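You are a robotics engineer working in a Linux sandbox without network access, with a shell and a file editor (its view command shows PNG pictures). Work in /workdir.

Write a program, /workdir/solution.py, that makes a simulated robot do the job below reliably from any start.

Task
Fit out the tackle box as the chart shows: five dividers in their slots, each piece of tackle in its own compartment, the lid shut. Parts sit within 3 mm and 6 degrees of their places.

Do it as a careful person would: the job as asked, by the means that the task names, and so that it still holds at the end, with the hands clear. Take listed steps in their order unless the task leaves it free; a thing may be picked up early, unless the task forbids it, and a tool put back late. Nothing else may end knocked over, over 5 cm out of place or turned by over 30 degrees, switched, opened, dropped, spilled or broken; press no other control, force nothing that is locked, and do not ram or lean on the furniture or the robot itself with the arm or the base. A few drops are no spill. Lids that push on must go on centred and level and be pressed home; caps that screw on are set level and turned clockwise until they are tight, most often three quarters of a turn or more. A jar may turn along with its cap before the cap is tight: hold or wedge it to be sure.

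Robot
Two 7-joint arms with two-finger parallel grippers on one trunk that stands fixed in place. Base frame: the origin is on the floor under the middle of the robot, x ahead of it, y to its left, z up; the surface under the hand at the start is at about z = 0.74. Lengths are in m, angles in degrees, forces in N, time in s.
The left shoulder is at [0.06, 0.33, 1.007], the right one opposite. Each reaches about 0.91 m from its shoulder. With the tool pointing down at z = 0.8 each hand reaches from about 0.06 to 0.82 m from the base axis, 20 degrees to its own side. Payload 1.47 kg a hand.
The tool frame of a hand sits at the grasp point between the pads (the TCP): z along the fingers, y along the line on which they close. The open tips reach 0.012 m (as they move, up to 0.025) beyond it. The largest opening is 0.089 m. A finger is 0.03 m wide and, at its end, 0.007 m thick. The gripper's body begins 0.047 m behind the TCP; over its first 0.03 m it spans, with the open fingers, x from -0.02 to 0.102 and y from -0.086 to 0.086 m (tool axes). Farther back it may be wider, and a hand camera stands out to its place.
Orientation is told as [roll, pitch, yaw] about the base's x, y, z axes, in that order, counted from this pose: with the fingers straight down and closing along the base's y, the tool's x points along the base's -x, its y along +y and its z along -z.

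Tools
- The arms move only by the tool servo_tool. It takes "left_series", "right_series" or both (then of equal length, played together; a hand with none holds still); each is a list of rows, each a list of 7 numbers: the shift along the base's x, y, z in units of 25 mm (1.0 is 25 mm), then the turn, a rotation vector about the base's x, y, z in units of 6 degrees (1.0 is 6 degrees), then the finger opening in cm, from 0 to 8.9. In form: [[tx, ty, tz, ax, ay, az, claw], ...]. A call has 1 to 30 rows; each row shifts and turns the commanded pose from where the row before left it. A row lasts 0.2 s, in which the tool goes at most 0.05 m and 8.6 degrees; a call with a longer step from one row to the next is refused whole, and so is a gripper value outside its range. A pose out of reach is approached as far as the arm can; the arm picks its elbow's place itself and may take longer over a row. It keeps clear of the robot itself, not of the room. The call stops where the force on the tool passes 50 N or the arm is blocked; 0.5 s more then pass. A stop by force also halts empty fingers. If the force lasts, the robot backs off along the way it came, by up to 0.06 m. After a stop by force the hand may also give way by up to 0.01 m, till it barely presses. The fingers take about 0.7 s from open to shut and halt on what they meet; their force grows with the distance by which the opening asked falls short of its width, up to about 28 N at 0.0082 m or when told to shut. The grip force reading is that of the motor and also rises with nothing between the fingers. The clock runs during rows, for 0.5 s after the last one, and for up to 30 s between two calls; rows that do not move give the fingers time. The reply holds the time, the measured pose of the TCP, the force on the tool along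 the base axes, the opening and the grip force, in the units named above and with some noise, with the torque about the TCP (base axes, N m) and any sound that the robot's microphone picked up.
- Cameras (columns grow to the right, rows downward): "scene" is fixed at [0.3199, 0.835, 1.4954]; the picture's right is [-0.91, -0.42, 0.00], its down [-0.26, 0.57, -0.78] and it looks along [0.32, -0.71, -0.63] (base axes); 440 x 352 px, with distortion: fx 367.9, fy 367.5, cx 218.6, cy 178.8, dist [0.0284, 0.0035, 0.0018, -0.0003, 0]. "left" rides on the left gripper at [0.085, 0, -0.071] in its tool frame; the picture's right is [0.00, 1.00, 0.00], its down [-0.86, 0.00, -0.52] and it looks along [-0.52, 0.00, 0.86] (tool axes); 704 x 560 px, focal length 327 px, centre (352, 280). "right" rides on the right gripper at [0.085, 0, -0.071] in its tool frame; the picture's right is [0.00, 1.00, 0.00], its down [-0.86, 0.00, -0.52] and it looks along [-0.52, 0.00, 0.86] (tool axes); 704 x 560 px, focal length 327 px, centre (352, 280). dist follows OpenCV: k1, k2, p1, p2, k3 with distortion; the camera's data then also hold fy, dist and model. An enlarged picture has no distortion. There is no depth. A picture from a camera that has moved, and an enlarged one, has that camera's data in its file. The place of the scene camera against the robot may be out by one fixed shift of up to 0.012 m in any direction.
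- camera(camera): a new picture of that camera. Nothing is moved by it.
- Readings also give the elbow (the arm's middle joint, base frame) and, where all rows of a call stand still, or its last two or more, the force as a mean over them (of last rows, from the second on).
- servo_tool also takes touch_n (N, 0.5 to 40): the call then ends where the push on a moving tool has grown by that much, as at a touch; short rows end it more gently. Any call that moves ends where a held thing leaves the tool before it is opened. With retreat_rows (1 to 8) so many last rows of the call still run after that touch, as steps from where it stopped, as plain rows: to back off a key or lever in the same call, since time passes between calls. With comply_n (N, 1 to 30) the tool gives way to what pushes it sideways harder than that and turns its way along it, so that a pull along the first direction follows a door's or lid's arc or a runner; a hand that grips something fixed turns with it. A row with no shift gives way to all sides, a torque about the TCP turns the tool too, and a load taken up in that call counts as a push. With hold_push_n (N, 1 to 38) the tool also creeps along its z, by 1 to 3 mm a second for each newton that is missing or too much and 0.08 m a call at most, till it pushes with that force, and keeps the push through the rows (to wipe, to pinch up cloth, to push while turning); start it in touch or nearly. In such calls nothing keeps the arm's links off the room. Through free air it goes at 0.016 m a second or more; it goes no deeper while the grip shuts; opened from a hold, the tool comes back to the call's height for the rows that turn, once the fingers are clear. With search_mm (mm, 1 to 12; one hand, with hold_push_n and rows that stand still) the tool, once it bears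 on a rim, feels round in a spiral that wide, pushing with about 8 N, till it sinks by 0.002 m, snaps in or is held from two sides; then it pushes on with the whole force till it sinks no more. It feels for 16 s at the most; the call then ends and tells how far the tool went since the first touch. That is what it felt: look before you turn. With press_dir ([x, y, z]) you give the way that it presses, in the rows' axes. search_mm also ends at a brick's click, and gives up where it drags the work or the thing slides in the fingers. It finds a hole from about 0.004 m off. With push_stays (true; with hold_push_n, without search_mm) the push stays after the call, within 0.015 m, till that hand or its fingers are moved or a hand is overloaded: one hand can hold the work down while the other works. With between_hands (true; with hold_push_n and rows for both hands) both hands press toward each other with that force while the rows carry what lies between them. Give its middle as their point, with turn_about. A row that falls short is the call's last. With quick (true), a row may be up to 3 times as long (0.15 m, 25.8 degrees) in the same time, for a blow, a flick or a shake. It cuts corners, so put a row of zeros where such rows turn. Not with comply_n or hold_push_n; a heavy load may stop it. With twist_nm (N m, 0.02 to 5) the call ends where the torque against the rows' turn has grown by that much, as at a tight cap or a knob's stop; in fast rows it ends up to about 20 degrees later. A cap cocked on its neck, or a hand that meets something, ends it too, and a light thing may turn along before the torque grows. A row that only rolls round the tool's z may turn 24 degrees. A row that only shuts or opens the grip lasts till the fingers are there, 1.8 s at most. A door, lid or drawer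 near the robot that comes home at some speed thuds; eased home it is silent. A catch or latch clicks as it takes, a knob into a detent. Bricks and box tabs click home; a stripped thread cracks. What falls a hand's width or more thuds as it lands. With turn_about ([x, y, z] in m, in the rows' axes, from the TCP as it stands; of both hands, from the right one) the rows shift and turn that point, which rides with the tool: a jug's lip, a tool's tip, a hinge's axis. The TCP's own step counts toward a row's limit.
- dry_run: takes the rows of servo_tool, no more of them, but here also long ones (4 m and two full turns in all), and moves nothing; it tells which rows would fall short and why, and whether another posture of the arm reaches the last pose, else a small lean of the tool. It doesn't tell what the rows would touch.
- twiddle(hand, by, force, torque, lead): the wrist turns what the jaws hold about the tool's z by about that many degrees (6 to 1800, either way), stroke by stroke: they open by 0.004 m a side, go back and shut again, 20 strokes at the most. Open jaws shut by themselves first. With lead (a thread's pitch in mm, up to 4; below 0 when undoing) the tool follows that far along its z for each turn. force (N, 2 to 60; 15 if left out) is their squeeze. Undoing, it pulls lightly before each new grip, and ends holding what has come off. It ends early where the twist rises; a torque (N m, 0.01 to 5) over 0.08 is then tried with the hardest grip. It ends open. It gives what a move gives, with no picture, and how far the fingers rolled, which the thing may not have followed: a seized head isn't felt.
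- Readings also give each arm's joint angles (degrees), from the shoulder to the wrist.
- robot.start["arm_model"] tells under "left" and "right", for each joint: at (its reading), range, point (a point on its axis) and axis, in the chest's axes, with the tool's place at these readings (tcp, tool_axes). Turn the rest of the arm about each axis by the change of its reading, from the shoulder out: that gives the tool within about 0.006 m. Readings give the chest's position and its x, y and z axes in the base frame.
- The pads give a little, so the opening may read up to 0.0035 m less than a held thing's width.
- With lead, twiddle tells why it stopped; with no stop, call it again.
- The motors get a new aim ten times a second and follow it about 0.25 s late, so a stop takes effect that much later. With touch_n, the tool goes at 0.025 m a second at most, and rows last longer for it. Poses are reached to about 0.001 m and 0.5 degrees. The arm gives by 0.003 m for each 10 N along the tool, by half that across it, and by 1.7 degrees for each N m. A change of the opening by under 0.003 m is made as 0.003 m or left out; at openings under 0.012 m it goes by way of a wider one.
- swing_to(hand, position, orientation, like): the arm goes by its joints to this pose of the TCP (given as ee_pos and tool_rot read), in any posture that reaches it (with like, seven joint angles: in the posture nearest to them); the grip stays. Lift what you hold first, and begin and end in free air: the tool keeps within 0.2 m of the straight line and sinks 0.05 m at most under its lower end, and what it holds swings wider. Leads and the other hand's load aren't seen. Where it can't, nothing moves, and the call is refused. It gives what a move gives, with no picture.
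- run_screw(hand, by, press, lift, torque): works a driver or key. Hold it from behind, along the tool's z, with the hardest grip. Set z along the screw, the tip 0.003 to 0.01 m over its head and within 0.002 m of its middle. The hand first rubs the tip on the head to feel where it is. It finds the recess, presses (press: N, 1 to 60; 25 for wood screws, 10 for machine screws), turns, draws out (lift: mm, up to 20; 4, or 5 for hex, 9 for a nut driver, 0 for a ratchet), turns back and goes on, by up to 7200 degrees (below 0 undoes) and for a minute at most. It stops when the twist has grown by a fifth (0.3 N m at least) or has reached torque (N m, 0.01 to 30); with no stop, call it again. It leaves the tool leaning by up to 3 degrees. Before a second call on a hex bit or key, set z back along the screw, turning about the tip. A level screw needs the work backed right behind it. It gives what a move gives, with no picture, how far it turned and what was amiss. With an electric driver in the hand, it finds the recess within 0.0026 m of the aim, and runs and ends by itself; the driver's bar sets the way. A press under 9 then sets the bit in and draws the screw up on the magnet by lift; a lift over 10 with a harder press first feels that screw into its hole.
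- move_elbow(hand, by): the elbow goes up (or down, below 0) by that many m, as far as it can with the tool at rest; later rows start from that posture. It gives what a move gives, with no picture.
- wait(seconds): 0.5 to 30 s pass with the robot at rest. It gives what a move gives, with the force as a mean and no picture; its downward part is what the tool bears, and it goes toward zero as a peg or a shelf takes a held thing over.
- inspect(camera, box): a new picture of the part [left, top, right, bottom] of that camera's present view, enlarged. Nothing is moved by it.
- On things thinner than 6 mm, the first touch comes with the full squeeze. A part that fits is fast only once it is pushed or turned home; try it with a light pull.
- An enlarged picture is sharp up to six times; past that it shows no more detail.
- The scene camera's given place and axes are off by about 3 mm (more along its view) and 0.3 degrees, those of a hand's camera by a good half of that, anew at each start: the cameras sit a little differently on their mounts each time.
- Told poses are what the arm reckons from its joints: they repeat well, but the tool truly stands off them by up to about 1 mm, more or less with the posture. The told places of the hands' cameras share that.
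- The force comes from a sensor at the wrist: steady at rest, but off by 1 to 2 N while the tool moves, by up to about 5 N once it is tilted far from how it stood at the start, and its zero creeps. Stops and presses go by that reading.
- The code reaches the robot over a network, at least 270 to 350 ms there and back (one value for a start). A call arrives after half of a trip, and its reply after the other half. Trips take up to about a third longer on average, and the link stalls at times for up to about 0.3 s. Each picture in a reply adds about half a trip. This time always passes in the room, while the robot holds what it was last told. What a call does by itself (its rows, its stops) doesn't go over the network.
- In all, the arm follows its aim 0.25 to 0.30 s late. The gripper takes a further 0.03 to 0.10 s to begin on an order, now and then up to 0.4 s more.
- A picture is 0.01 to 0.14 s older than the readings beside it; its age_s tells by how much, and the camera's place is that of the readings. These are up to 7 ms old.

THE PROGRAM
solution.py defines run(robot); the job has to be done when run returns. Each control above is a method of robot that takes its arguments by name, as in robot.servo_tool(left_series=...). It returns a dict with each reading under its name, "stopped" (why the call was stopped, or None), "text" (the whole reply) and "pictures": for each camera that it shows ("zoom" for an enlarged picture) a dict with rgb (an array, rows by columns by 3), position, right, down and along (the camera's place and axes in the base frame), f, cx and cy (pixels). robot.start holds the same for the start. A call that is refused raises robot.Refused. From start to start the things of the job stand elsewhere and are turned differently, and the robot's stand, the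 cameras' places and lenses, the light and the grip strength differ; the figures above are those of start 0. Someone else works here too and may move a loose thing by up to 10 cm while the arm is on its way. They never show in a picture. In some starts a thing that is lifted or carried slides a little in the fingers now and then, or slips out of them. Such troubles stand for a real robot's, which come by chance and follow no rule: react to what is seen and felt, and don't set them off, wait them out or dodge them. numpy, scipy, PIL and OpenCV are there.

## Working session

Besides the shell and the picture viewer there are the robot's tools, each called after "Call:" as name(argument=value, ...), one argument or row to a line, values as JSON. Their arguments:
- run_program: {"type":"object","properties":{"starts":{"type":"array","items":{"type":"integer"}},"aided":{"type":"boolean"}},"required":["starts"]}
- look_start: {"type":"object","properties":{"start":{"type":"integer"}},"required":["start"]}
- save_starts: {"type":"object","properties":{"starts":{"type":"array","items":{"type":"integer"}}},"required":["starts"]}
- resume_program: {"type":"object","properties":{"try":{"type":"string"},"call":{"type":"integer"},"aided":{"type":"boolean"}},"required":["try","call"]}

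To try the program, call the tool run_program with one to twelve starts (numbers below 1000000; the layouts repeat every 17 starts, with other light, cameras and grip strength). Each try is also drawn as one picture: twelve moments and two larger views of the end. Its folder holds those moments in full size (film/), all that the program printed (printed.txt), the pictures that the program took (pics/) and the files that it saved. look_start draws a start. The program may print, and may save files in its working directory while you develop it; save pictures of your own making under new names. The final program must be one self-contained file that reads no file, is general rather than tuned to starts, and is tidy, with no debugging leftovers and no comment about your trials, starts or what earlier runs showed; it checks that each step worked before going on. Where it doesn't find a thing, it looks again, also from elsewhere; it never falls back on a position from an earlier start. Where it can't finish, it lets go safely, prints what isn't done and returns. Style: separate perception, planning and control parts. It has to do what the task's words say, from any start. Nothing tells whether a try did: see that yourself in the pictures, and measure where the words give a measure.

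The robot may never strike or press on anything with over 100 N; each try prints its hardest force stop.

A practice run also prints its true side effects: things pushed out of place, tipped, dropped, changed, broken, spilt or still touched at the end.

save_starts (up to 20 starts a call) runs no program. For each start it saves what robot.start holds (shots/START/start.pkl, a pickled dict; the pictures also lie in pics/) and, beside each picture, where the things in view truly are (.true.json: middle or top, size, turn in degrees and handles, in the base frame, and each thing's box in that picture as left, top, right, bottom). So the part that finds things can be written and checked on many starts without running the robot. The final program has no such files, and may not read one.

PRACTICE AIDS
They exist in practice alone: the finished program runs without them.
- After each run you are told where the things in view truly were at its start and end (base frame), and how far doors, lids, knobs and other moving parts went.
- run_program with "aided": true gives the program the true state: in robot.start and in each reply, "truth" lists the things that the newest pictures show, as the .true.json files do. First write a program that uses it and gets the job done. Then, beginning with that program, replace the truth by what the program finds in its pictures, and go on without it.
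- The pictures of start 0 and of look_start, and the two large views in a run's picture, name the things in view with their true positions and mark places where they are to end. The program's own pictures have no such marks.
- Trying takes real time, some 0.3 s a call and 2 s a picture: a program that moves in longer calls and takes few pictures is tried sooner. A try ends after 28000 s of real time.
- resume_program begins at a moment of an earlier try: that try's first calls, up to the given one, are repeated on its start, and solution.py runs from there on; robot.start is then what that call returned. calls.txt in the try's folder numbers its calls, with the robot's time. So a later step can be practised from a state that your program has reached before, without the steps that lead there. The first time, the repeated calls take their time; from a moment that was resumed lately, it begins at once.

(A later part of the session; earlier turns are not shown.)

```bash
cd /workdir; wc -l src/*.py; cat src/a_head.py src/b_models.py
```

```text
   126 src/a_head.py
   289 src/b_models.py
    85 src/c_view.py
   127 src/d_box.py
   339 src/e_things.py
   127 src/f_chart.py
   108 src/j_plan.py
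   397 src/k_scene.py
   113 src/l_moves.py
   203 src/m_control.py
   267 src/n_scout.py
   168 src/p_handle.py
   180 src/q_job.py
  2529 total
"""Fits out a tackle box as its chart shows: dividers, then tackle, then the lid.

The file has six parts: geometry, the models of the things, perception, planning, control, and the job itself.
Lengths are in metres and angles in degrees.
"""
import heapq
from collections import Counter
from dataclasses import dataclass, field, replace
from functools import cached_property, lru_cache, partial
from itertools import islice, product

import cv2
import numpy as np
from scipy import ndimage
from scipy.optimize import least_squares, linear_sum_assignment
from scipy.spatial import ConvexHull
from scipy.spatial.transform import Rotation

# ======================================================================================================================
# Geometry
# ======================================================================================================================

UP = np.array([0.0, 0.0, 1.0])
FINGERS_DOWN = np.diag([-1.0, 1.0, -1.0])


def turn(vector):
    """The rotation matrix of a rotation vector."""
    return cv2.Rodrigues(np.radians(np.asarray(vector, float)))[0]


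def turn_vector(matrix):
    return Rotation.from_matrix(matrix).as_rotvec(degrees=True)


def spin(yaw):
    return turn(UP * yaw)


def unit(vector):
    return np.asarray(vector, float) / np.linalg.norm(vector)


def wrap(angle, period=360.0):
    return (angle + period / 2) % period - period / 2


def cross(a, b):
    return np.array([a[1] * b[2] - a[2] * b[1], a[2] * b[0] - a[0] * b[2], a[0] * b[1] - a[1] * b[0]])


def angle_between(a, b):
    return float(np.degrees(np.arctan2(np.linalg.norm(cross(a, b)), np.dot(a, b))))


def heading(vector):
    return float(np.degrees(np.arctan2(vector[1], vector[0])))


def swing(source, target):
    """The shortest rotation vector that takes one direction to another."""
    axis = cross(source, target)
    return axis / max(np.linalg.norm(axis), 1e-12) * angle_between(source, target)


def grid(*axes):
    return np.stack(np.meshgrid(*axes, indexing="ij"), -1).reshape(-1, len(axes))


@dataclass(frozen=True, eq=False)
class Pose:
    """A frame: its origin p and the matrix R whose columns are its axes."""
    p: np.ndarray = field(default_factory=lambda: np.zeros(3))
    R: np.ndarray = field(default_factory=lambda: np.eye(3))

    def __matmul__(self, other):
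        return Pose(self.p + self.R @ other.p, self.R @ other.R)

    def inverse(self):
        return Pose(-self.R.T @ self.p, self.R.T)

    def apply(self, points):
        return np.asarray(points, float) @ self.R.T + self.p

    def local(self, points):
        return (np.asarray(points, float) - self.p) @ self.R

    def shifted(self, vector):
        return Pose(self.p + vector, self.R)

    def turned(self, vector):
        """Turned about its own origin by a rotation vector given in the base's axes."""
        return Pose(self.p, turn(vector) @ self.R)

    def raised(self, height):
        return self.shifted(UP * height)

    def at_height(self, z):
        return self.raised(z - self.p[2])

    def turned_about(self, point, vector):
        return Pose(point + turn(vector) @ (self.p - point), turn(vector) @ self.R)

    def apart(self, other):
        """The distance and the angle between two poses."""
        return float(np.linalg.norm(self.p - other.p)), float(np.linalg.norm(turn_vector(self.R @ other.R.T)))

    @property
    def yaw(self):
        return heading(self.R[:, 0])


def level_pose(x, y, z, yaw):
    return Pose(np.array([x, y, z], float), spin(yaw))


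def tool_pose(position, yaw=0.0, pitch=0.0, roll=0.0):
    """A tool pose with the fingers down; a positive pitch swings the finger tips toward the hand camera's side."""
    return Pose(np.array(position, float), spin(yaw) @ turn([0, pitch, 0]) @ turn([roll, 0, 0]) @ FINGERS_DOWN)


def lean_and_yaw(matrix):
    """Splits a tool's orientation into a yaw of the upright tool and a lean (a rotation vector) after it."""
    lean = swing(-UP, matrix[:, 2])
    return lean, heading((turn(-lean) @ matrix @ FINGERS_DOWN)[:, 0])


# ======================================================================================================================
# Models of the things and of the hand
# ======================================================================================================================

TABLE_Z = 0.74
WORK_AREA = np.array([[0.15, -0.75], [0.92, 0.6]])

# The box's frame lies in the middle of its rim, x toward the hinge and y to the left.
BOX_HALF = np.array([0.0825, 0.116])
BOX_HEIGHT = 0.036
WALL = 0.003
LANES, SLOTS = 3, 5
LANE_PITCH = (2 * BOX_HALF[0] - WALL) / LANES
SLOT_PITCH = 2 * (BOX_HALF[1] - WALL) / (SLOTS + 1)
RIM_Z = TABLE_Z + BOX_HEIGHT
FLOOR_Z = TABLE_Z + 0.0035


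def lane_x(lane):
    """Lanes count from the front."""
    return (lane - (LANES - 1) / 2) * LANE_PITCH


def slot_y(slot):
    """Slots count from 1 at the left; 0 and SLOTS + 1 are the end walls."""
    return ((SLOTS + 1) / 2 - slot) * SLOT_PITCH


WIDE_OPEN = 0.0888
CAMERA = Pose(np.array([0.085, 0.0, -0.071]), turn([0, -31.1, 0]) @ spin(90))


def tip_reach(gap):
    """How far the finger tips stand out beyond the TCP; they swing on links."""
    return float(np.sqrt(0.055 ** 2 - (gap / 2 - 0.009) ** 2)) - 0.0299


@dataclass(frozen=True, eq=False)
class Block:
    """A cuboid: the pose of its middle and its half sizes."""
    pose: Pose
    half: np.ndarray

    @staticmethod
    def spanning(low, high, frame=Pose()):
        low, high = np.array(low, float), np.array(high, float)
        return Block(frame @ Pose((low + high) / 2), np.abs(high - low) / 2)

    def moved(self, frame):
        return Block(frame @ self.pose, self.half)

    def distance(self, points):
        excess = np.abs(self.pose.local(points)) - self.half
        return np.linalg.norm(np.maximum(excess, 0), axis=-1) + np.minimum(excess.max(-1), 0)

    def entry(self, origin, rays):
        """After how many of its lengths each ray from the origin enters the block; infinite where it misses."""
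        start, along = self.pose.local(origin), rays @ self.pose.R + 1e-12
        first, second = (-self.half - start) / along, (self.half - start) / along
        near, far = np.minimum(first, second).max(-1), np.maximum(first, second).min(-1)
        return np.where((near <= far) & (near > 0), near, np.inf)

    def grown(self, margin):
        return Block(self.pose, self.half + margin)

    def corners(self):
        return self.pose.apply(grid([-1, 1], [-1, 1], [-1, 1]) * self.half)

    def surface(self, spacing):
        points = grid(*(np.linspace(-1, 1, int(np.ceil(2 * half / spacing)) + 1) for half in self.half))
        return self.pose.apply(points[np.abs(points).max(1) > 0.999] * self.half)


PAD_HALF = 0.015


def finger_blocks(gap):
    """The fingers in the tool frame: a plate with a narrower bar on its back, which tapers toward the tip."""
    tip, pad = tip_reach(gap), gap / 2
    layers = ((PAD_HALF, 0, 0.0075, 0), (0.009, 0.0075, 0.01, 0.0015), (0.009, 0.01, 0.0137, 0.006))
    return [Block.spanning((-width, side * (pad + inner), tip - low), (width, side * (pad + outer), tip - 0.044))
            for side in (-1, 1) for width, inner, outer, low in layers]


def body_blocks(gap):
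    """The rest of the hand in the tool frame: links, housing, wrist and camera."""
    tip, pad, elbow = tip_reach(gap), gap / 2, 0.054 + 0.37 * gap
    blocks = [Block.spanning((-0.027, -0.054, -0.045), (0.027, 0.054, -0.080)),
              Block.spanning((-0.057, -0.050, -0.080), (0.045, 0.050, -0.150)),
              Block.spanning((-0.050, -0.050, -0.150), (0.050, 0.050, -0.290)),
              Block.spanning((0.045, -0.016, -0.064), (0.104, 0.016, -0.125))]
    for side in (-1, 1):
        blocks += [Block.spanning((-0.015, side * pad, tip - 0.039), (0.015, side * (pad + 0.018), tip - 0.070)),
                   Block.spanning((-0.009, side * pad, tip - 0.049), (0.009, side * (pad + 0.028), tip - 0.070)),
                   Block.spanning((-0.008, side * pad, tip - 0.057), (0.008, side * (pad + 0.038), tip - 0.080)),
                   Block.spanning((-0.008, side * 0.04, tip - 0.066), (0.008, side * elbow, tip - 0.095))]
    return blocks


def hand_blocks(tool, gap):
    return [block.moved(tool) for block in finger_blocks(gap) + body_blocks(gap)]


def floor_block(box):
    return Block.spanning((*-BOX_HALF, -BOX_HEIGHT), (*BOX_HALF, FLOOR_Z - RIM_Z), box)


def wall_blocks(box):
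    x, y = BOX_HALF
    spans = [((middle - WALL / 2, -y, -BOX_HEIGHT), (middle + WALL / 2, y, 0))
             for middle in lane_x(np.arange(LANES + 1) - 0.5)]
    spans += [((-x, side * y, -BOX_HEIGHT), (x, side * (y - WALL), 0)) for side in (-1, 1)]
    return [Block.spanning(low, high, box) for low, high in spans]


def rib_blocks(box):
    """The pairs of ribs that form the slots."""
    return [Block(box @ Pose(np.array([x, y, -BOX_HEIGHT / 2 - 0.001])), np.array([0.0045, 0.004, BOX_HEIGHT / 2]))
            for x, y in grid(lane_x(np.arange(LANES + 1) - 0.5), slot_y(np.arange(1, SLOTS + 1)))]


LID_OPEN = 125.0
HINGE = np.array([0.084, 0.0, 0.001])
LID_LENGTH, TAB_END = 0.167, 0.180


def lid_frame(box, angle):
    """The lid's frame: the origin on the hinge, the lid along -x."""
    return box @ Pose(HINGE, turn([0, angle, 0]))


def lid_blocks(box, angle=LID_OPEN):
    frame = lid_frame(box, angle)
    return [Block.spanning((0, -BOX_HALF[1], -0.001), (-LID_LENGTH, BOX_HALF[1], 0.003), frame),
            Block.spanning((-LID_LENGTH, -0.02, -0.001), (-TAB_END, 0.02, 0.004), frame)]


def spindle(profile, flatness=1.0):
    """Points on a body along x, from its half widths in mm at places along it."""
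    angles = np.linspace(0, 2 * np.pi, 16, endpoint=False)
    return np.array([(x, width * np.cos(angle), flatness * width * np.sin(angle))
                     for x, width in profile.items() for angle in angles]) / 1000


def drum(profile):
    """Points on a body round z, from its radii in mm at heights along it."""
    angles = np.linspace(0, 2 * np.pi, 32, endpoint=False)
    return np.array([(radius * np.cos(angle), radius * np.sin(angle), z)
                     for z, radius in profile.items() for angle in angles]) / 1000


def slab(*size):
    return grid([-1, 1], [-1, 1], [-1, 1]) * size / 2000


def lure(profile):
    return spindle(profile, 8 / max(profile.values()))


@dataclass(frozen=True)
class Hold:
    """A place for the pads on a thing, with a cost for choosing it.

    The finger tips reach past the thing's middle by the bite. Lengthwise the pads are centred on the place or, with a
    side of -1 or 1, begin there and lie wholly on that side of it.
    """
    bite: float
    place: float = 0.0
    side: int = 0
    cost: float = 0.0


def lure_holds(tails, waist):
    """Fingers fit into a lane only round a lure's thin tail; its waist serves for moving it on the table."""
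    return (*(Hold(0.006, place, -1, cost) for cost, place in enumerate(tails)), Hold(0.0055, waist, 0, 3))


@dataclass(frozen=True, eq=False)
class Kind:
    """A kind of thing: its convex parts, and the ranges of hue, saturation and value of its own colour.

    A long thing has x toward its head or its white stem, a round one z along its axis, a plate y through its faces.
    A mottled thing shows its own colour on at least the coloured share of its outline, round the mark along its x.
    It lies at the pitch. The glare is its colour where it mirrors a lamp.
    """
    name: str
    form: str
    parts: tuple
    colour: tuple
    holds: tuple = ()
    mottled: bool = True
    coloured: float = 0.4
    mark: float = 0.0
    pitch: float = 0.0
    glare: tuple = None

    @cached_property
    def points(self):
        return np.concatenate(self.parts)

    @cached_property
    def half(self):
        return np.abs(self.points).max(0)

    @cached_property
    def faces(self):
        return [np.unique(ConvexHull(part).equations.round(6), axis=0) for part in self.parts]

    @cached_property
    def skin(self):
        """Points about a millimetre apart along all of the thing's edges."""
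        edges = [part[[face[corner - 1], face[corner]]] for part in self.parts for face in ConvexHull(part).simplices
                 for corner in range(3)]
        points = np.concatenate([np.linspace(*edge, int(np.linalg.norm(edge[1] - edge[0]) / 0.001) + 2)
                                 for edge in edges])
        return points[np.unique(points.round(3), axis=0, return_index=True)[1]]

    @cached_property
    def rough_skin(self):
        return self.skin[np.unique(np.round(self.skin / 0.004), axis=0, return_index=True)[1]]

    def resting(self, pose, z):
        """The pose at that height at which the thing's lowest point lies on the level z."""
        return pose.raised(z - pose.apply(self.points)[:, 2].min())


MINNOW = Kind("minnow", "long", (lure({45: 2, 38: 5.5, 30: 8.3, 20: 9.9, 10: 10.2, 0: 9.6, -10: 8.2, -45: 2}),),
              ((100, 150), (0.3, 1), (0.12, 1)), lure_holds((-0.02, -0.014), 0.008))
PENCIL = Kind("pencil", "long",
              (lure({46: 2.5, 38: 5.5, 28: 8, 15: 9.6, 0: 10.5, -12: 10.2, -24: 8.6, -35: 6.1, -46: 2}),),
              ((300, 345), (0.16, 1), (0.15, 1)), (*lure_holds((-0.022, -0.027), -0.003), Hold(0.006, 0.022, 1, 1)))
CRANK = Kind("crank", "long", (lure({25: 2, 21: 7.5, 15: 10.8, 8: 12.3, 1: 12.5, -8: 11, -17: 7.5, -29: 2}),),
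             ((19, 31), (0.62, 1), (0.2, 1)), lure_holds((-0.007, -0.0095), 0.002))
POPPER = Kind("popper", "long", (lure({40: 11, 10: 11.5, 0: 11, -10: 9.3, -20: 7, -40: 2.3}),),
              ((347, 369), (0.42, 1), (0.12, 1)), lure_holds((-0.019, -0.014), 0.005), mark=-0.005)
FLOAT = Kind("float", "long", (spindle({27: 1.3, 10: 4.8, -2: 7.5, -10: 8.8, -15: 8.8, -22: 6, -26: 2}),
                               spindle({50: 1.3, 20: 1.3}), spindle({-20: 2, -50: 2})),
             ((6, 20), (0.58, 1), (0.2, 1)),
             (Hold(0.0055, -0.002), Hold(0.0055, -0.009, 0, 0.5), Hold(0.0055, 0.004, 1, 4)),
             coloured=0.12, mark=-0.026, pitch=7.0)
SINKER = Kind("sinker", "round", (drum({-11.5: 9, -3: 11.15, 1: 10.4, 6: 8, 11: 3.5}),),
              ((0, 360), (0, 0.17), (0.1, 0.62)), (Hold(0.0058),))
TUB = Kind("bead tub", "round", (drum({-11: 12, 5.5: 12}), drum({5.5: 13, 11: 13})), ((240, 290), (0.3, 1), (0.08, 1)),
           (Hold(-0.0062, cost=1), Hold(0.002)), coloured=0.2)
SPOOL = Kind("leader spool", "round", (drum({-8: 21, 8: 21}),), ((200, 235), (0.35, 1), (0.1, 1)), (Hold(0.002),))
SNUG = (SINKER, CRANK)  # The fingers that hold these fill a lane from wall to wall.
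TACKLE = (MINNOW, PENCIL, CRANK, POPPER, SINKER, TUB, FLOAT, SPOOL)

DIVIDER = Kind("divider", "plate", (slab(50, 3, 31),), ((30, 50), (0.54, 1), (0.1, 1)), (Hold(0.001),), mottled=False,
               glare=((38, 55), (0.4, 1), (0.75, 1)))
SHINING_EDGE = ((36, 62), (0.18, 1), (0.6, 1))
DIVIDER_COUNT = 5
DRAWING_HALF = np.array([0.1125, 0.16])
TABLE_WOOD = ((14, 30), (0.12, 0.65), (0.12, 1))
LIGHT_WOOD = ((30, 45), (0.15, 1), (0.15, 1))
BOARD = Kind("tackle board", "board", (slab(220, 230, 12),), LIGHT_WOOD, mottled=False)
RACK = Kind("divider rack", "board", (slab(100, 200, 12),), LIGHT_WOOD, mottled=False)
BOARD_Z = TABLE_Z + 2 * BOARD.half[2]

TABLE = Block.spanning((0.1, -1.5, 0), (1.5, 1.5, TABLE_Z))
RACK_PITCH = 0.04


def board_blocks(board):
    """The tackle board with the rails and pegs of its cradle."""
    top = BOARD.half[2]
    return ([Block(board, BOARD.half)]
            + [Block.spanning((x - 0.002, 0.029, top), (x + 0.002, 0.053, top + 0.005), board) for x in (0.018, 0.038)]
            + [Block.spanning((0.022, y - 0.003, top), (0.036, y + 0.003, top + 0.007), board) for y in (0.007, 0.09)])


def rack_places(rack):
    """The poses in which dividers stand in the rack."""
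    return [rack @ Pose(np.array([0, RACK_PITCH * (place - (DIVIDER_COUNT - 1) / 2), RACK.half[2] + DIVIDER.half[2]]))
            for place in range(DIVIDER_COUNT)]


def rack_blocks(rack):
    """The rack with a pair of rails at each place."""
    low = -DIVIDER.half[2]
    return [Block(rack, RACK.half)] + [
        Block.spanning((-0.029, side * 0.0025, low), (0.029, side * 0.0065, low + 0.008), place)
        for place in rack_places(rack) for side in (-1, 1)]


def divider_seat(box, lane, slot):
    return box @ Pose(np.array([lane_x(lane), slot_y(slot), FLOOR_Z - RIM_Z + DIVIDER.half[2]]))
```

```bash
cd /workdir; cat src/k_scene.py src/l_moves.py
```

```text
@dataclass
class Scene:
    """What is known of the table at present. It is stale once something is found to have been moved."""
    box: Pose = None
    lid: float = LID_OPEN
    chart: Chart = None
    board: Pose = None
    rack: Pose = None
    things: list = field(default_factory=list)
    seated: set = field(default_factory=set)
    bare: dict = field(default_factory=dict)
    stale: bool = False

    def move_box(self, box):
        """Takes a new pose of the box; what lies in it goes along."""
        box = box.at_height(RIM_Z)
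        for thing in self.things:
            if self.is_over_box(thing.pose.p):
                thing.pose = box @ self.box.inverse() @ thing.pose
        self.box = box

    def things_of(self, kind):
        return [thing for thing in self.things if thing.kind is kind]

    def is_over_box(self, point, margin=0.0):
        return (np.abs(self.box.local(point)[:2]) < BOX_HALF + margin).all()

    def is_seated(self, thing):
        return thing.kind is DIVIDER and any(thing.pose.apart(divider_seat(self.box, *slot))[0] < 0.012
                                             for slot in self.seated)

    def is_packed(self, kind):
        return any(thing.match > 0 and lies_in(thing, self.box, self.chart.compartments[kind])
                   for thing in self.things_of(kind))

    def levels(self, thing):
        """The heights on which a thing may lie where it is."""
        return (FLOOR_Z, RIM_Z) if self.is_over_box(thing.pose.p) else (TABLE_Z, BOARD_Z)

    def room(self, points):
        """How far round each of the points the table is bare."""
        cells = ((points[:, :2] - WORK_AREA[0]) / PLAN_CELL).T
        return np.max([np.zeros(len(points))]
                      + [ndimage.map_coordinates(plan, cells, order=0) for plan in self.bare.values()], 0)

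    def screens(self, thing=None):
        """What may hide a thing from a camera."""
        if self.box is None:
            return []
        blocks = wall_blocks(self.box) + lid_blocks(self.box, self.lid) + ([self.chart.block] if self.chart else [])
        blocks += [Block(divider_seat(self.box, *slot), DIVIDER.half) for slot in self.seated]
        if thing is not None:
            blocks += [Block(other.pose, DIVIDER.half) for other in self.things_of(DIVIDER) if other is not thing]
            blocks += nearby(rack_blocks(self.rack)[1:], thing.pose.p, 0.04) if self.rack else []
        return blocks

    def obstacles(self, apart_from=None):
        return ([TABLE] + self.screens() + ([floor_block(self.box), *rib_blocks(self.box)] if self.box else [])
                + (board_blocks(self.board) if self.board else []) + (rack_blocks(self.rack) if self.rack else [])
                + [thing for thing in self.things if thing is not apart_from])


def lies_in(thing, box, cell):
    """Whether a thing lies down in a compartment."""
    points = box.local(thing.pose.apply(thing.kind.points)) - cell.middle
    return (np.abs(points[:, :2]) < cell.half + 0.005).all() and points[:, 2].max() < -0.001


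def lies_neatly(thing, box, cell):
    """Whether a thing lies, as far as a sighting can tell, in the middle of a compartment as the chart shows it."""
    kind, pose = thing.kind, box.inverse() @ thing.pose
    if kind.form == "long":
        angle = abs(wrap(pose.yaw - 90 * cell.head))
    else:
        angle = angle_between(pose.R[:, 2] * (np.sign(pose.R[2, 2]) if kind is SPOOL else 1), UP)
    return np.linalg.norm((pose.p - cell.middle)[:2]) < 0.0045 and angle < 7


# ---- Ways and viewpoints ---------------------------------------------------------------------------------------------

def plan_route(reach, start, yaw, goal, gap, obstacles, load):
    """Poses to pass through to a goal, with the hand and its load clear of the obstacles; None if there are none."""
    def room(pose):
        free = hand_clearance(pose, gap, obstacles, 0.02)
        return free if load is None else clearance(load.points(pose), obstacles, free)

    def routes():
        yield [goal]
        for drawn_in, height in product((0.02, 0.1, 0.2), (0.8, 0.85, 0.9, 0.98)):
            height = max(height, min(start.p[2], goal.p[2]))
            yield [*(reach.within(pose.at_height(max(pose.p[2], height)), drawn_in) for pose in (start, goal)), goal]

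    if room(goal) < 0:
        return None
    wanted, best = min(room(start), room(goal)) - 0.003, (0.0, None)
    for route in routes():
        least = np.inf
        for pose in reach.sweep(start, yaw, route, 0.02, 12.0):
            least = min(least, room(pose), 0.02 + reach.spare(pose))
            if least < min(best[0], wanted):
                break
        if least >= wanted:
            return route
        if least > best[0]:
            best = (least, route)
    return best[1]


def camera_pose(position, target, above=8.0):
    """The tool pose that has its camera at a position, looking over a target so that the fingers don't hide it."""
    sight = np.asarray(target) - position
    pitch = angle_between(CAMERA.R[:, 2], UP) - angle_between(sight, -UP) - above
    return Pose(np.array(position, float), tool_pose(position, heading(sight), pitch).R) @ Pose(-CAMERA.p)


def close_view(reach, point, yaw, obstacles):
    """The cost and the tool pose of the best view of a point from near by, with a yaw near the given one; or None."""
    options = []
    for offset, pitch, roll in product((-15, 0, 15), (0, -15, 15, -30), (0, -15, 15)):
        tool = tool_pose(point, yaw + offset, pitch, roll) @ Pose(np.array([0, 0, -0.1]))
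        options.append((reach.strain(tool) + lean_cost(tool.R[2, 2]) + abs(offset) / 10, tool))
    for cost, tool in sorted(options, key=lambda option: option[0]):
        camera = (tool @ CAMERA).p
        if (cost < np.inf and hand_clearance(tool, WIDE_OPEN, obstacles) > 0.02
                and all(block.entry(camera, point - camera) > 0.8 for block in obstacles if isinstance(block, Block))):
            return cost, tool
    return None


def watch_posts(box, sign, bearings):
    """Tool poses at one side of the box, from which the camera sees what is held over it."""
    return [camera_pose(box.apply(spin(-sign * bearing) @ [-0.35, 0, 0.15]), box.p) for bearing in bearings]


# ---- Taking hold and letting go --------------------------------------------------------------------------------------

@dataclass(frozen=True, eq=False)
class Load:
    """A thing between the fingers: its pose in the tool frame and the opening that it leaves them."""
    kind: Kind
    pose: Pose
    width: float

    @property
    def opening(self):
        """An opening that just frees it."""
        return self.width + (0.008 if self.kind is DIVIDER else 0.0022)

    def slid(self, pose, width):
        """The load at another pose between the fingers, which keep it in their middle."""
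        return Load(self.kind, pose.shifted([0, self.pose.p[1] - pose.p[1], 0]), width)

    def points(self, tool):
        return (tool @ self.pose).apply(self.kind.rough_skin)


@dataclass(frozen=True, eq=False)
class Grasp:
    """A tool pose round a thing, the load that it makes, and the opening to come with."""
    tool: Pose
    load: Load
    opening: float

    @property
    def way_in(self):
        return most_downward(self.tool.R[:, 1])


@dataclass(frozen=True, eq=False)
class Rest:
    """A pose in which a thing may be left, from which heights it may be let go, and how far along x it may be off."""
    pose: Pose
    cost: float
    drops: tuple
    leeway: float = 0.0


@dataclass(frozen=True, eq=False)
class Release:
    """Where to let go of a thing for a rest; it is then above that rest by the drop and beside it by the shift."""
    rest: Rest
    tool: Pose
    drop: float
    shift: np.ndarray


COST_LIMIT = 52.0
GENTLE_DROP, SNUG_DROP = 0.012, 0.0095
TURNING_HOLDS = (Hold(0.0055), Hold(0.0055, 0.009, 0, 1), Hold(0.0055, -0.009, 0, 1))
PAD = grid(np.linspace(-PAD_HALF, PAD_HALF, 61), [0.0], np.linspace(-0.012, 0, 13))


def most_downward(closing):
    return unit(closing * closing[2] - UP)


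def closing_lines(thing):
    """The directions along which the fingers may close on a thing, each with the pose to go by and the holds."""
    kind, pose = thing.kind, thing.pose
    if kind.form == "plate":
        by_edges = tuple(Hold(0.0013, place, 0, 2) for place in (-0.01, 0.01, 0.0))
        lines = [(pose.R[:, 1], kind.holds)] if abs(pose.R[2, 1]) < 0.8 else []
        lines += [(line, by_edges) for line in pose.R.T[::2] if abs(line[2]) < 0.55 and abs(pose.R[2, 1]) > 0.3]
        return [(sign * line, pose, holds) for line, holds in lines for sign in (-1, 1)]
    axis = pose.R[:, 0 if kind.form == "long" else 2]
    upright = abs(axis[2]) > 0.7
    level = unit(cross(axis, [0, 1, 0] if upright else UP))
    lines = [turn(axis * angle) @ level for angle in range(0, 360, 15 if upright else 10)]
    if kind.form == "long":
        return [(line, pose, kind.holds) for line in lines if abs(line[2]) < 0.55]
    stands = axis[2] > 0.7 or (upright and kind is SPOOL)
    return [(line, Pose(pose.p, np.column_stack([cross(line, axis), line, axis])),
             kind.holds if stands else TURNING_HOLDS) for line in lines if abs(line[2]) < 0.55]


def tips_at(pose, axes, hold):
    """The tool's axes at the middle between the finger tips, placed for a hold on a thing."""
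    line, pad = axes[:, 1], PAD @ axes.T
    along, down = min(pose.R.T, key=lambda axis: abs(axis[2]) + 5 * abs(axis @ line)), most_downward(line)
    if hold.side:
        corner = PAD_HALF * axes[:, 0] * -np.sign(hold.side * along @ axes[:, 0])
        return Pose(pose.p + hold.place * along - corner + hold.bite / (axes[:, 2] @ down) * axes[:, 2], axes)
    depth = pad @ down
    chord = (pad @ along)[depth > depth.max() - 0.003]
    return Pose(pose.p + (hold.place - (chord.max() + chord.min()) / 2) * along + (hold.bite - depth.max()) * down, axes)


def grasp_at(kind, pose, tips, hold, obstacles):
    """The cost of the best grasp with the finger tips about as given, and that grasp; None where there's no room."""
    skin, down = tips.local(pose.apply(kind.skin)), most_downward(tips.R[:, 1])
    between = skin[(np.abs(skin[:, 0]) <= PAD_HALF) & (skin[:, 2] <= 0), 1]
    if len(between) < 4:
        return None
    width, thin = np.ptp(between), kind is DIVIDER and hold not in kind.holds
    asides = (0,) if hold.side or thin else (0, -0.004, 0.004, -0.008, 0.008)
    shorts = (0, 0.0015, 0.003)[:2 if hold.side else 3] if hold.bite > 0.005 and kind is not SINKER else (0,)
    options = [(abs(aside) * 300 + short * 1500 + cost, aside, short, play) for aside, short, (play, cost)
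               in product(asides, shorts, ((0.018, 0), (0.012, 2), (0.007, 5), (0.0045, 9)))]
    near, margin = nearby(obstacles, tips.p, 0.07), 0.0001 if thin else 0.0012
    for cost, aside, short, play in sorted(options):
        tool = tips.shifted(tips.R @ [aside, 0, -tip_reach(width)] - short * down)
        if all(is_clear(finger_points(tool.shifted(-back * down), gap), near, margin)
               for back, gap in ((0, width), (0, width + 1.15 * play), (0.015, width + 1.15 * play))):
            room = min(clearance(body_points(tool.shifted(-back * down), gap), obstacles, 0.015)
                       for back, gap in ((0, width + play), (0.065, max(width + play, 0.05))))
            grasp = Grasp(tool, Load(kind, tool.inverse() @ pose, width), width + play)
            return (cost + 300 * (0.015 - room), grasp) if room > 0.005 else None
    return None


def release_at(reach, load, rest, obstacles):
    """The cost of letting go as near to a rest as the hand has room for, and that release; None where it has none."""
    lowest = rest.pose @ load.pose.inverse()
    if reach.strain(lowest.raised(0.04)) == np.inf:
        return None
    near, options = nearby(obstacles, lowest.p, 0.06), []

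    margins = ((load.width, 0.0004),) if load.kind in SNUG else ((load.width, 0.001), (load.opening, 0.0005))

    def fits(tool):
        return (all(is_clear(finger_points(tool.raised(up), gap), near, margin)
                    for up, (gap, margin) in product((0, 0.008, 0.016), margins))
                and is_clear(body_points(tool, load.opening), obstacles, 0.004))

    for slide in (0, 0.0015, -0.0015, 0.003, -0.003, 0.0038, 0.005, -0.005, 0.007):
        shift, cost = slide * unit(rest.pose.R[:, 0] * [1, 1, 0] + 1e-9), (slide / 0.002) ** 2
        if abs(slide) > rest.leeway or any(cost >= option[0] for option in options):
            continue
        if fits(lowest.shifted(shift).raised(rest.drops[1])):
            drop = next(drop for drop in (*np.arange(*rest.drops, 0.0015), rest.drops[1])
                        if fits(lowest.shifted(shift).raised(drop)))
            options.append((cost + (drop / 0.004) ** 2, Release(rest, lowest.shifted(shift).raised(drop), drop, shift)))
    if not options:
        return None
    cost, release = min(options, key=lambda option: option[0])
    room = clearance(body_points(release.tool, load.opening), obstacles, 0.01)
    cost += reach.strain(release.tool.raised(0.03)) + 300 * (0.01 - room)
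    return (cost, release) if cost < np.inf else None


def in_order(options, work_out, patience=25):
    """Yields (cost, result), cheap ones first; work_out gives an option's further cost and its result, or None."""
    ready = []
    for number, (cost, *option) in enumerate(sorted(options, key=lambda option: option[0])):
        while ready and (ready[0][0] <= cost or len(ready) >= patience):
            yield heapq.heappop(ready)[::2]
        worked = work_out(*option) if cost < COST_LIMIT else None
        if worked:
            heapq.heappush(ready, (cost + worked[0], number, worked[1]))
    yield from (entry[::2] for entry in sorted(ready))


def plan_releases(reach, load, rests, obstacles):
    """The ways, best first, to leave a load in one of the rests."""
    return in_order([(rest.cost + lean_cost(rest.pose.R[2] @ load.pose.R[2]), rest) for rest in rests],
                    lambda rest: release_at(reach, load, rest, obstacles))


def approaches(reach, thing):
    """The ways to come at a thing: each one's cost, the thing's pose to go by, the finger tips' pose and the hold."""
    pitches = (0, -8, 8, -16, 16, -24, 24, -34, 34, -45, 45, -52, 52)
    for (line, pose, holds), pitch in product(closing_lines(thing), pitches):
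        along = turn(line * pitch) @ most_downward(line)
        for hold in holds:
            tips = tips_at(pose, np.column_stack([cross(line, along), line, along]), hold)
            cost = reach.strain(tips.shifted(0.03 * UP - 0.025 * along)) + lean_cost(along[2]) + 18 * line[2] ** 2
            if cost < COST_LIMIT:
                yield cost + hold.cost, pose, tips, hold


def plan_grasps(reach, thing, obstacles):
    """The easy grasps of a thing, best first, wherever it is to go."""
    options = sorted(approaches(reach, thing), key=lambda option: option[0])[:24]
    return in_order(options, lambda *approach: grasp_at(thing.kind, *approach, obstacles))


def plan_transfers(reach, thing, rests, obstacles):
    """The pairs of a grasp and a release, best first, that bring a thing to one of the rests."""
    near, options = nearby(obstacles, thing.pose.p, 0.3), []
    ups, rest_costs = np.reshape([rest.pose.R[2] for rest in rests], (-1, 3)), [rest.cost for rest in rests]
    for cost, pose, tips, hold in approaches(reach, thing):
        costs = cost + lean_cost(ups @ pose.R.T @ tips.R[:, 2]) + rest_costs
        options += [(costs[index], (pose, tips, hold), rests[index]) for index in np.flatnonzero(costs < COST_LIMIT)]

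    @lru_cache(maxsize=None)
    def grasp_for(approach):
        return grasp_at(thing.kind, *approach, near)

    def work_out(approach, rest):
        grasp = grasp_for(approach)
        release = grasp and release_at(reach, grasp[1].load, rest, obstacles)
        return release and (grasp[0] + release[0], (grasp[1], release[1]))

    return in_order(options, work_out)


def compartment_rests(box, cell, kind, rough=False):
    """The ways to lie in a compartment as the chart shows it; if rough, any way up and let go from the rim's height."""
    if kind.form == "long":
        turns = [(0.15 * abs(roll) + (pitch / 4) ** 2,
                  spin(90 * cell.head) @ turn([0, kind.pitch + pitch, 0]) @ turn([roll, 0, 0]))
                 for roll, pitch in product((0, -7, 7, -18, 18) if rough else (0, -7, 7), (0, -7, 7))]
    else:
        sides = (0, 180) if kind is SPOOL else range(0, 360, 90) if rough else (0,)
        turns = [(3 * (roll != pitch), spin(yaw) @ turn([roll, pitch, 0]) @ turn([0, side, 0]))
                 for yaw, side in product(range(0, 360, 90), sides)
                 for roll, pitch in ((0, 0), (7, 0), (-7, 0), (0, 7), (0, -7))]
    leeway = cell.half[1] - kind.half[0] - 0.0015 if kind.form == "long" else 0.0
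    drops = (SNUG_DROP if kind in SNUG else 0.0, 0.034 if rough else GENTLE_DROP)
    return [Rest(kind.resting(box @ Pose(cell.middle, axes), FLOOR_Z + 0.0005), cost, drops, leeway)
            for cost, axes in turns]


def slot_rests(box, lane, slot):
    return [Rest(divider_seat(box, lane, slot) @ Pose(R=turn([over, 0, 0]) @ spin(yaw)), 0.0, (0.0, GENTLE_DROP))
            for over, yaw in product((0, 180), (0, 180))]


def table_turns(scene, kind, start, righting):
    """The costs and the orientations, in the box's axes, of the ways in which a thing may be set on the table.

    One move turns a thing over by a quarter at most. When righting, it has to end upright or more so than it starts;
    a squat thing that is left on the edge of its base drops onto that base.
    """
    if kind.form == "long":
        head = 90 * scene.chart.compartments[kind].head
        return [(abs(yaw) / 20 + (pitch / 6) ** 2 + abs(roll) / 6,
                 spin(head + yaw) @ turn([0, kind.pitch + pitch, 0]) @ turn([roll, 0, 0]))
                for yaw, pitch, roll in product((0, -45, 45, -90, 90, 180), (0, -12, 12), (0, -12, 12))]
    sides = [*range(0, 360, 90), *((-28, -14, 14, 28) if righting and kind in (TUB, SINKER) else ())]
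    tilts = [turn([0, side, 0]) @ spin(90 * (kind is DIVIDER)) for side in sides]
    upright = abs if kind in (SPOOL, DIVIDER) else float
    return [(abs(wrap(yaw, 180)) / (45 if abs(tilt[2, 2]) < 0.5 else 180)
             + min(2, 4 * np.sqrt(1 - upright(tilt[2, 2]))) * (1 if abs(tilt[2, 2]) < 0.5 else 3), spin(yaw) @ tilt)
            for tilt, yaw in product(tilts, range(0, 360, 30))
            if not righting or upright(tilt[2, 2]) > min(upright(start.R[2, 2]) + 0.5, 0.85)]


def table_rests(scene, kind, start, apart_from=None, righting=False):
    """Rests on bare parts of the table, preferably in front of the box, where both hands can get at a thing."""
    obstacles, ideal = scene.obstacles(apart_from)[1:], scene.box.apply([-BOX_HALF[0] - 0.045, 0, -BOX_HEIGHT])
    spots = np.pad(grid(*(np.arange(low, high, 0.01) for low, high in WORK_AREA.T)), ((0, 0), (0, 1)))
    spots = spots[scene.room(spots) > 0.03] + TABLE_Z * UP
    costs = (np.linalg.norm(spots - ideal, axis=1) + 0.4 * np.linalg.norm(spots - start.p, axis=1)
             - 2 * np.minimum(scene.room(spots), 0.055))
    chosen = []
    for spot in spots[np.argsort(costs)]:
        if (len(chosen) < 4 and all(np.linalg.norm(spot - other) > 0.07 for other in chosen)
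                and is_clear(spot + UP * np.array([[0.005], [0.06], [0.12]]), obstacles, 0.04)):
            chosen.append(spot)
    rests = [Rest(kind.resting(Pose(spot, scene.box.R @ axes), TABLE_Z), cost + 1.5 * number,
                  (0.0, 0.0 if kind is DIVIDER and abs(axes[2, 1]) < 0.5 else 0.006))
             for (number, spot), (cost, axes) in product(enumerate(chosen), table_turns(scene, kind, start, righting))]
    return [rest for rest in rests for points in [rest.pose.apply(kind.rough_skin)]
            if scene.room(points).min() > 0.015 and is_clear(points, obstacles, 0.02)]


def is_alike(tool, other):
    shift, angle = tool.apart(other)
    return shift < 0.012 and angle < 12


def hover_pose(tool, load, height):
    """The tool pose raised until both its fingers and its load are that high over the rim."""
    lowest = min(load.points(tool)[:, 2].min(), finger_points(tool, load.width)[:, 2].min())
    return tool.raised(max(RIM_Z + height - lowest, 0.002))


def straight_entry(release, load):
    """Tool poses that lower a piece of tackle. Once the fingers are inside, they give up the margin at their side."""
    length = np.linalg.norm(release.shift)
    back = release.shift * min(length, 0.0012) / max(length, 1e-6)
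    return [hover_pose(release.tool, load, 0.004), release.tool.raised(0.004), release.tool.shifted(-back)]


def tilted_entry(seated, load, box):
    """Tool poses that lead a divider into its slot.

    It fits its lane too closely to go straight in. One corner dips in first, well clear of the front wall, and is
    brought up against that wall; then the divider is turned upright and goes down.
    """
    divider, back, hinge = seated @ load.pose, box.R[:, 0], box.R[:, 1]
    corner = divider.p - DIVIDER.half[0] * back - DIVIDER.half[2] * UP

    def pose(inward, height, tilt):
        return seated.turned_about(corner, -tilt * hinge).shifted(inward * back + (box.p[2] + height - corner[2]) * UP)

    stages = [pose(0.0018, 0.005, 8), pose(0.0018, -0.003, 8), pose(-0.0009, -0.0035, 8), pose(-0.0012, -0.004, 0),
              pose(-0.0005, -0.009, 0)]
    return [stage for stage in stages for _ in range(2)] + [seated.shifted(-0.0005 * back)]


def shove_ways(reach, thing, scene):
    """The costs, headings and lengths of the shoves after which a thing could be gripped."""
    kind, near = thing.kind, nearby(scene.obstacles(thing), thing.pose.p, 0.3)
    points = thing.pose.apply(kind.rough_skin)
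    upper = points[points[:, 2] > points[:, 2].min() + 0.002]
    ways = thing.pose.yaw + np.array([90, -90, 60, -60, 120, -120, 0, 180]) if kind.form == "long" else range(0, 360, 30)
    for number, way in enumerate(ways):
        along, margin = spin(way)[:, 0], min(clearance(upper, near), 0) - 0.0005
        for length in (0.012, 0.025, 0.04):
            moved = Sighting(kind, thing.pose.shifted(along * length))
            if not (all(is_clear(upper + along * part, near, margin) for part in np.arange(0.004, length, 0.004))
                    and (scene.is_over_box(thing.pose.p) or scene.room(moved.pose.p + [0.03 * along])[0] > 0.005)):
                break
            ease = next(plan_grasps(reach, moved, near), None)
            if ease:
                yield ease[0] + 100 * length + (number // 2 if kind.form == "long" else 0), way, length


def plan_shoves(reach, thing, scene):
    """Pairs of poses, best first, between which the shut fingers push a thing to where it can be gripped."""
    near, heights = nearby(scene.obstacles(thing), thing.pose.p, 0.3), thing.pose.apply(thing.kind.points)[:, 2]
    low, top, options = heights.min(), heights.max(), []
    for cost, way, length in shove_ways(reach, thing, scene):
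        for yaw, pitch, roll in product(range(0, 360, 90), *[(0, -15, 15, -30, 30)] * 2):
            tool = tool_pose(thing.pose.p + 0.025 * UP, way + yaw, pitch, roll)
            options.append((cost + reach.strain(tool) + lean_cost(tool.R[2, 2]), tool, spin(way)[:, 0], length))

    def work_out(tool, along, length):
        for height in np.arange(low + min(0.003, (top - low) / 4), top - min(0.0025, (top - low) / 2), 0.0015):
            lowered = tool.raised(height - finger_points(tool, 0.0)[:, 2].min())
            front = finger_points(lowered, 0.0)
            front = front[front[:, 2] < top]
            front = front[front @ along > (front @ along).max() - 0.002].mean(0)
            starts = (lowered.shifted((thing.pose.p - front) * [1, 1, 0] - back * along)
                      for back in np.arange(0, 0.1, 0.001))
            start = next(pose for pose in starts if is_clear(finger_points(pose, 0.0), [thing], 0.002))
            path = [start.raised(0.03)] + [start.shifted(along * part) for part in np.linspace(0, length + 0.003, 5)]
            if all(is_clear(finger_points(pose, 0.0), near, 0.0005) and is_clear(body_points(pose, 0.0), near, 0.006)
                   for pose in path):
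                return 300 * (height - low), (start, path[-1])
        return None

    return (result for _, result in in_order(options, work_out))


def fork_pose(box, angle, lean, side_lean, yaw, gap, offset):
    """The tool pose with the lid's tab between the fingers, offset from their middle toward the far finger.

    The fingers close across the hinge. They lean forward, toward the box, and sideways about their closing line.
    """
    axes = box.R @ turn([0, -lean, 0]) @ turn([side_lean, 0, 0]) @ spin(yaw) @ FINGERS_DOWN
    far, forward = box.R @ turn([0, -lean, 0]) @ [1, 0, 0], box.R @ turn([0, -lean, 0]) @ -UP
    tips = np.array([[side * 0.015, 0, tip_reach(gap)] for side in (-1, 1)]) @ axes.T
    leading = tips[np.argmax(tips @ forward)] * min(abs(side_lean) / 20, 0.6) + tips.mean(0) * max(
        1 - abs(side_lean) / 20, 0.4)
    depth = np.interp(angle, (15, 60), (0.009, 0.013)) - ((tips - leading) @ forward).max()
    tab = lid_frame(box, angle).apply([-TAB_END, 0, 0.0015])
    return Pose(tab + depth * forward - offset * far - leading, axes)


def plan_lid_ways(reach, box, angle):
    """Costs and lists of (tool pose, opening) that lead the lid from an angle to shut.

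    The far finger draws the lid past the upright; from there on it rests on the near finger.
    """
    angles = [angle, *np.arange(angle, 12, -2.5), *np.arange(12, -2.5, -1.5)]
    for first, last, side, yaw in product((10, 20, 30, 40), (55, 42), (0, 15, 30), (-90, 90)):
        way = []
        for number, now in enumerate(angles):
            lean = np.interp(now, (10, 80, 110), (last, max(first - 10, 15), first))
            gap = np.interp(now, (88, 118), (0.018, 0.085 if first > 15 else 0.06))
            offset = np.interp(now, (66, 76), (-1, 1)) * (gap / 2 - 0.003) - (0.01 if number == 0 else 0)
            way.append((fork_pose(box, now, lean, -side * reach.sign, yaw, gap, offset), gap))
        if hand_clearance(*way[0], lid_blocks(box, angle)) > 0.003:
            strain = max(reach.strain(pose) for pose, _ in way[::5])
            if strain < np.inf:
                yield strain + first / 6 + side / 6 + (55 - last) / 6, way
```

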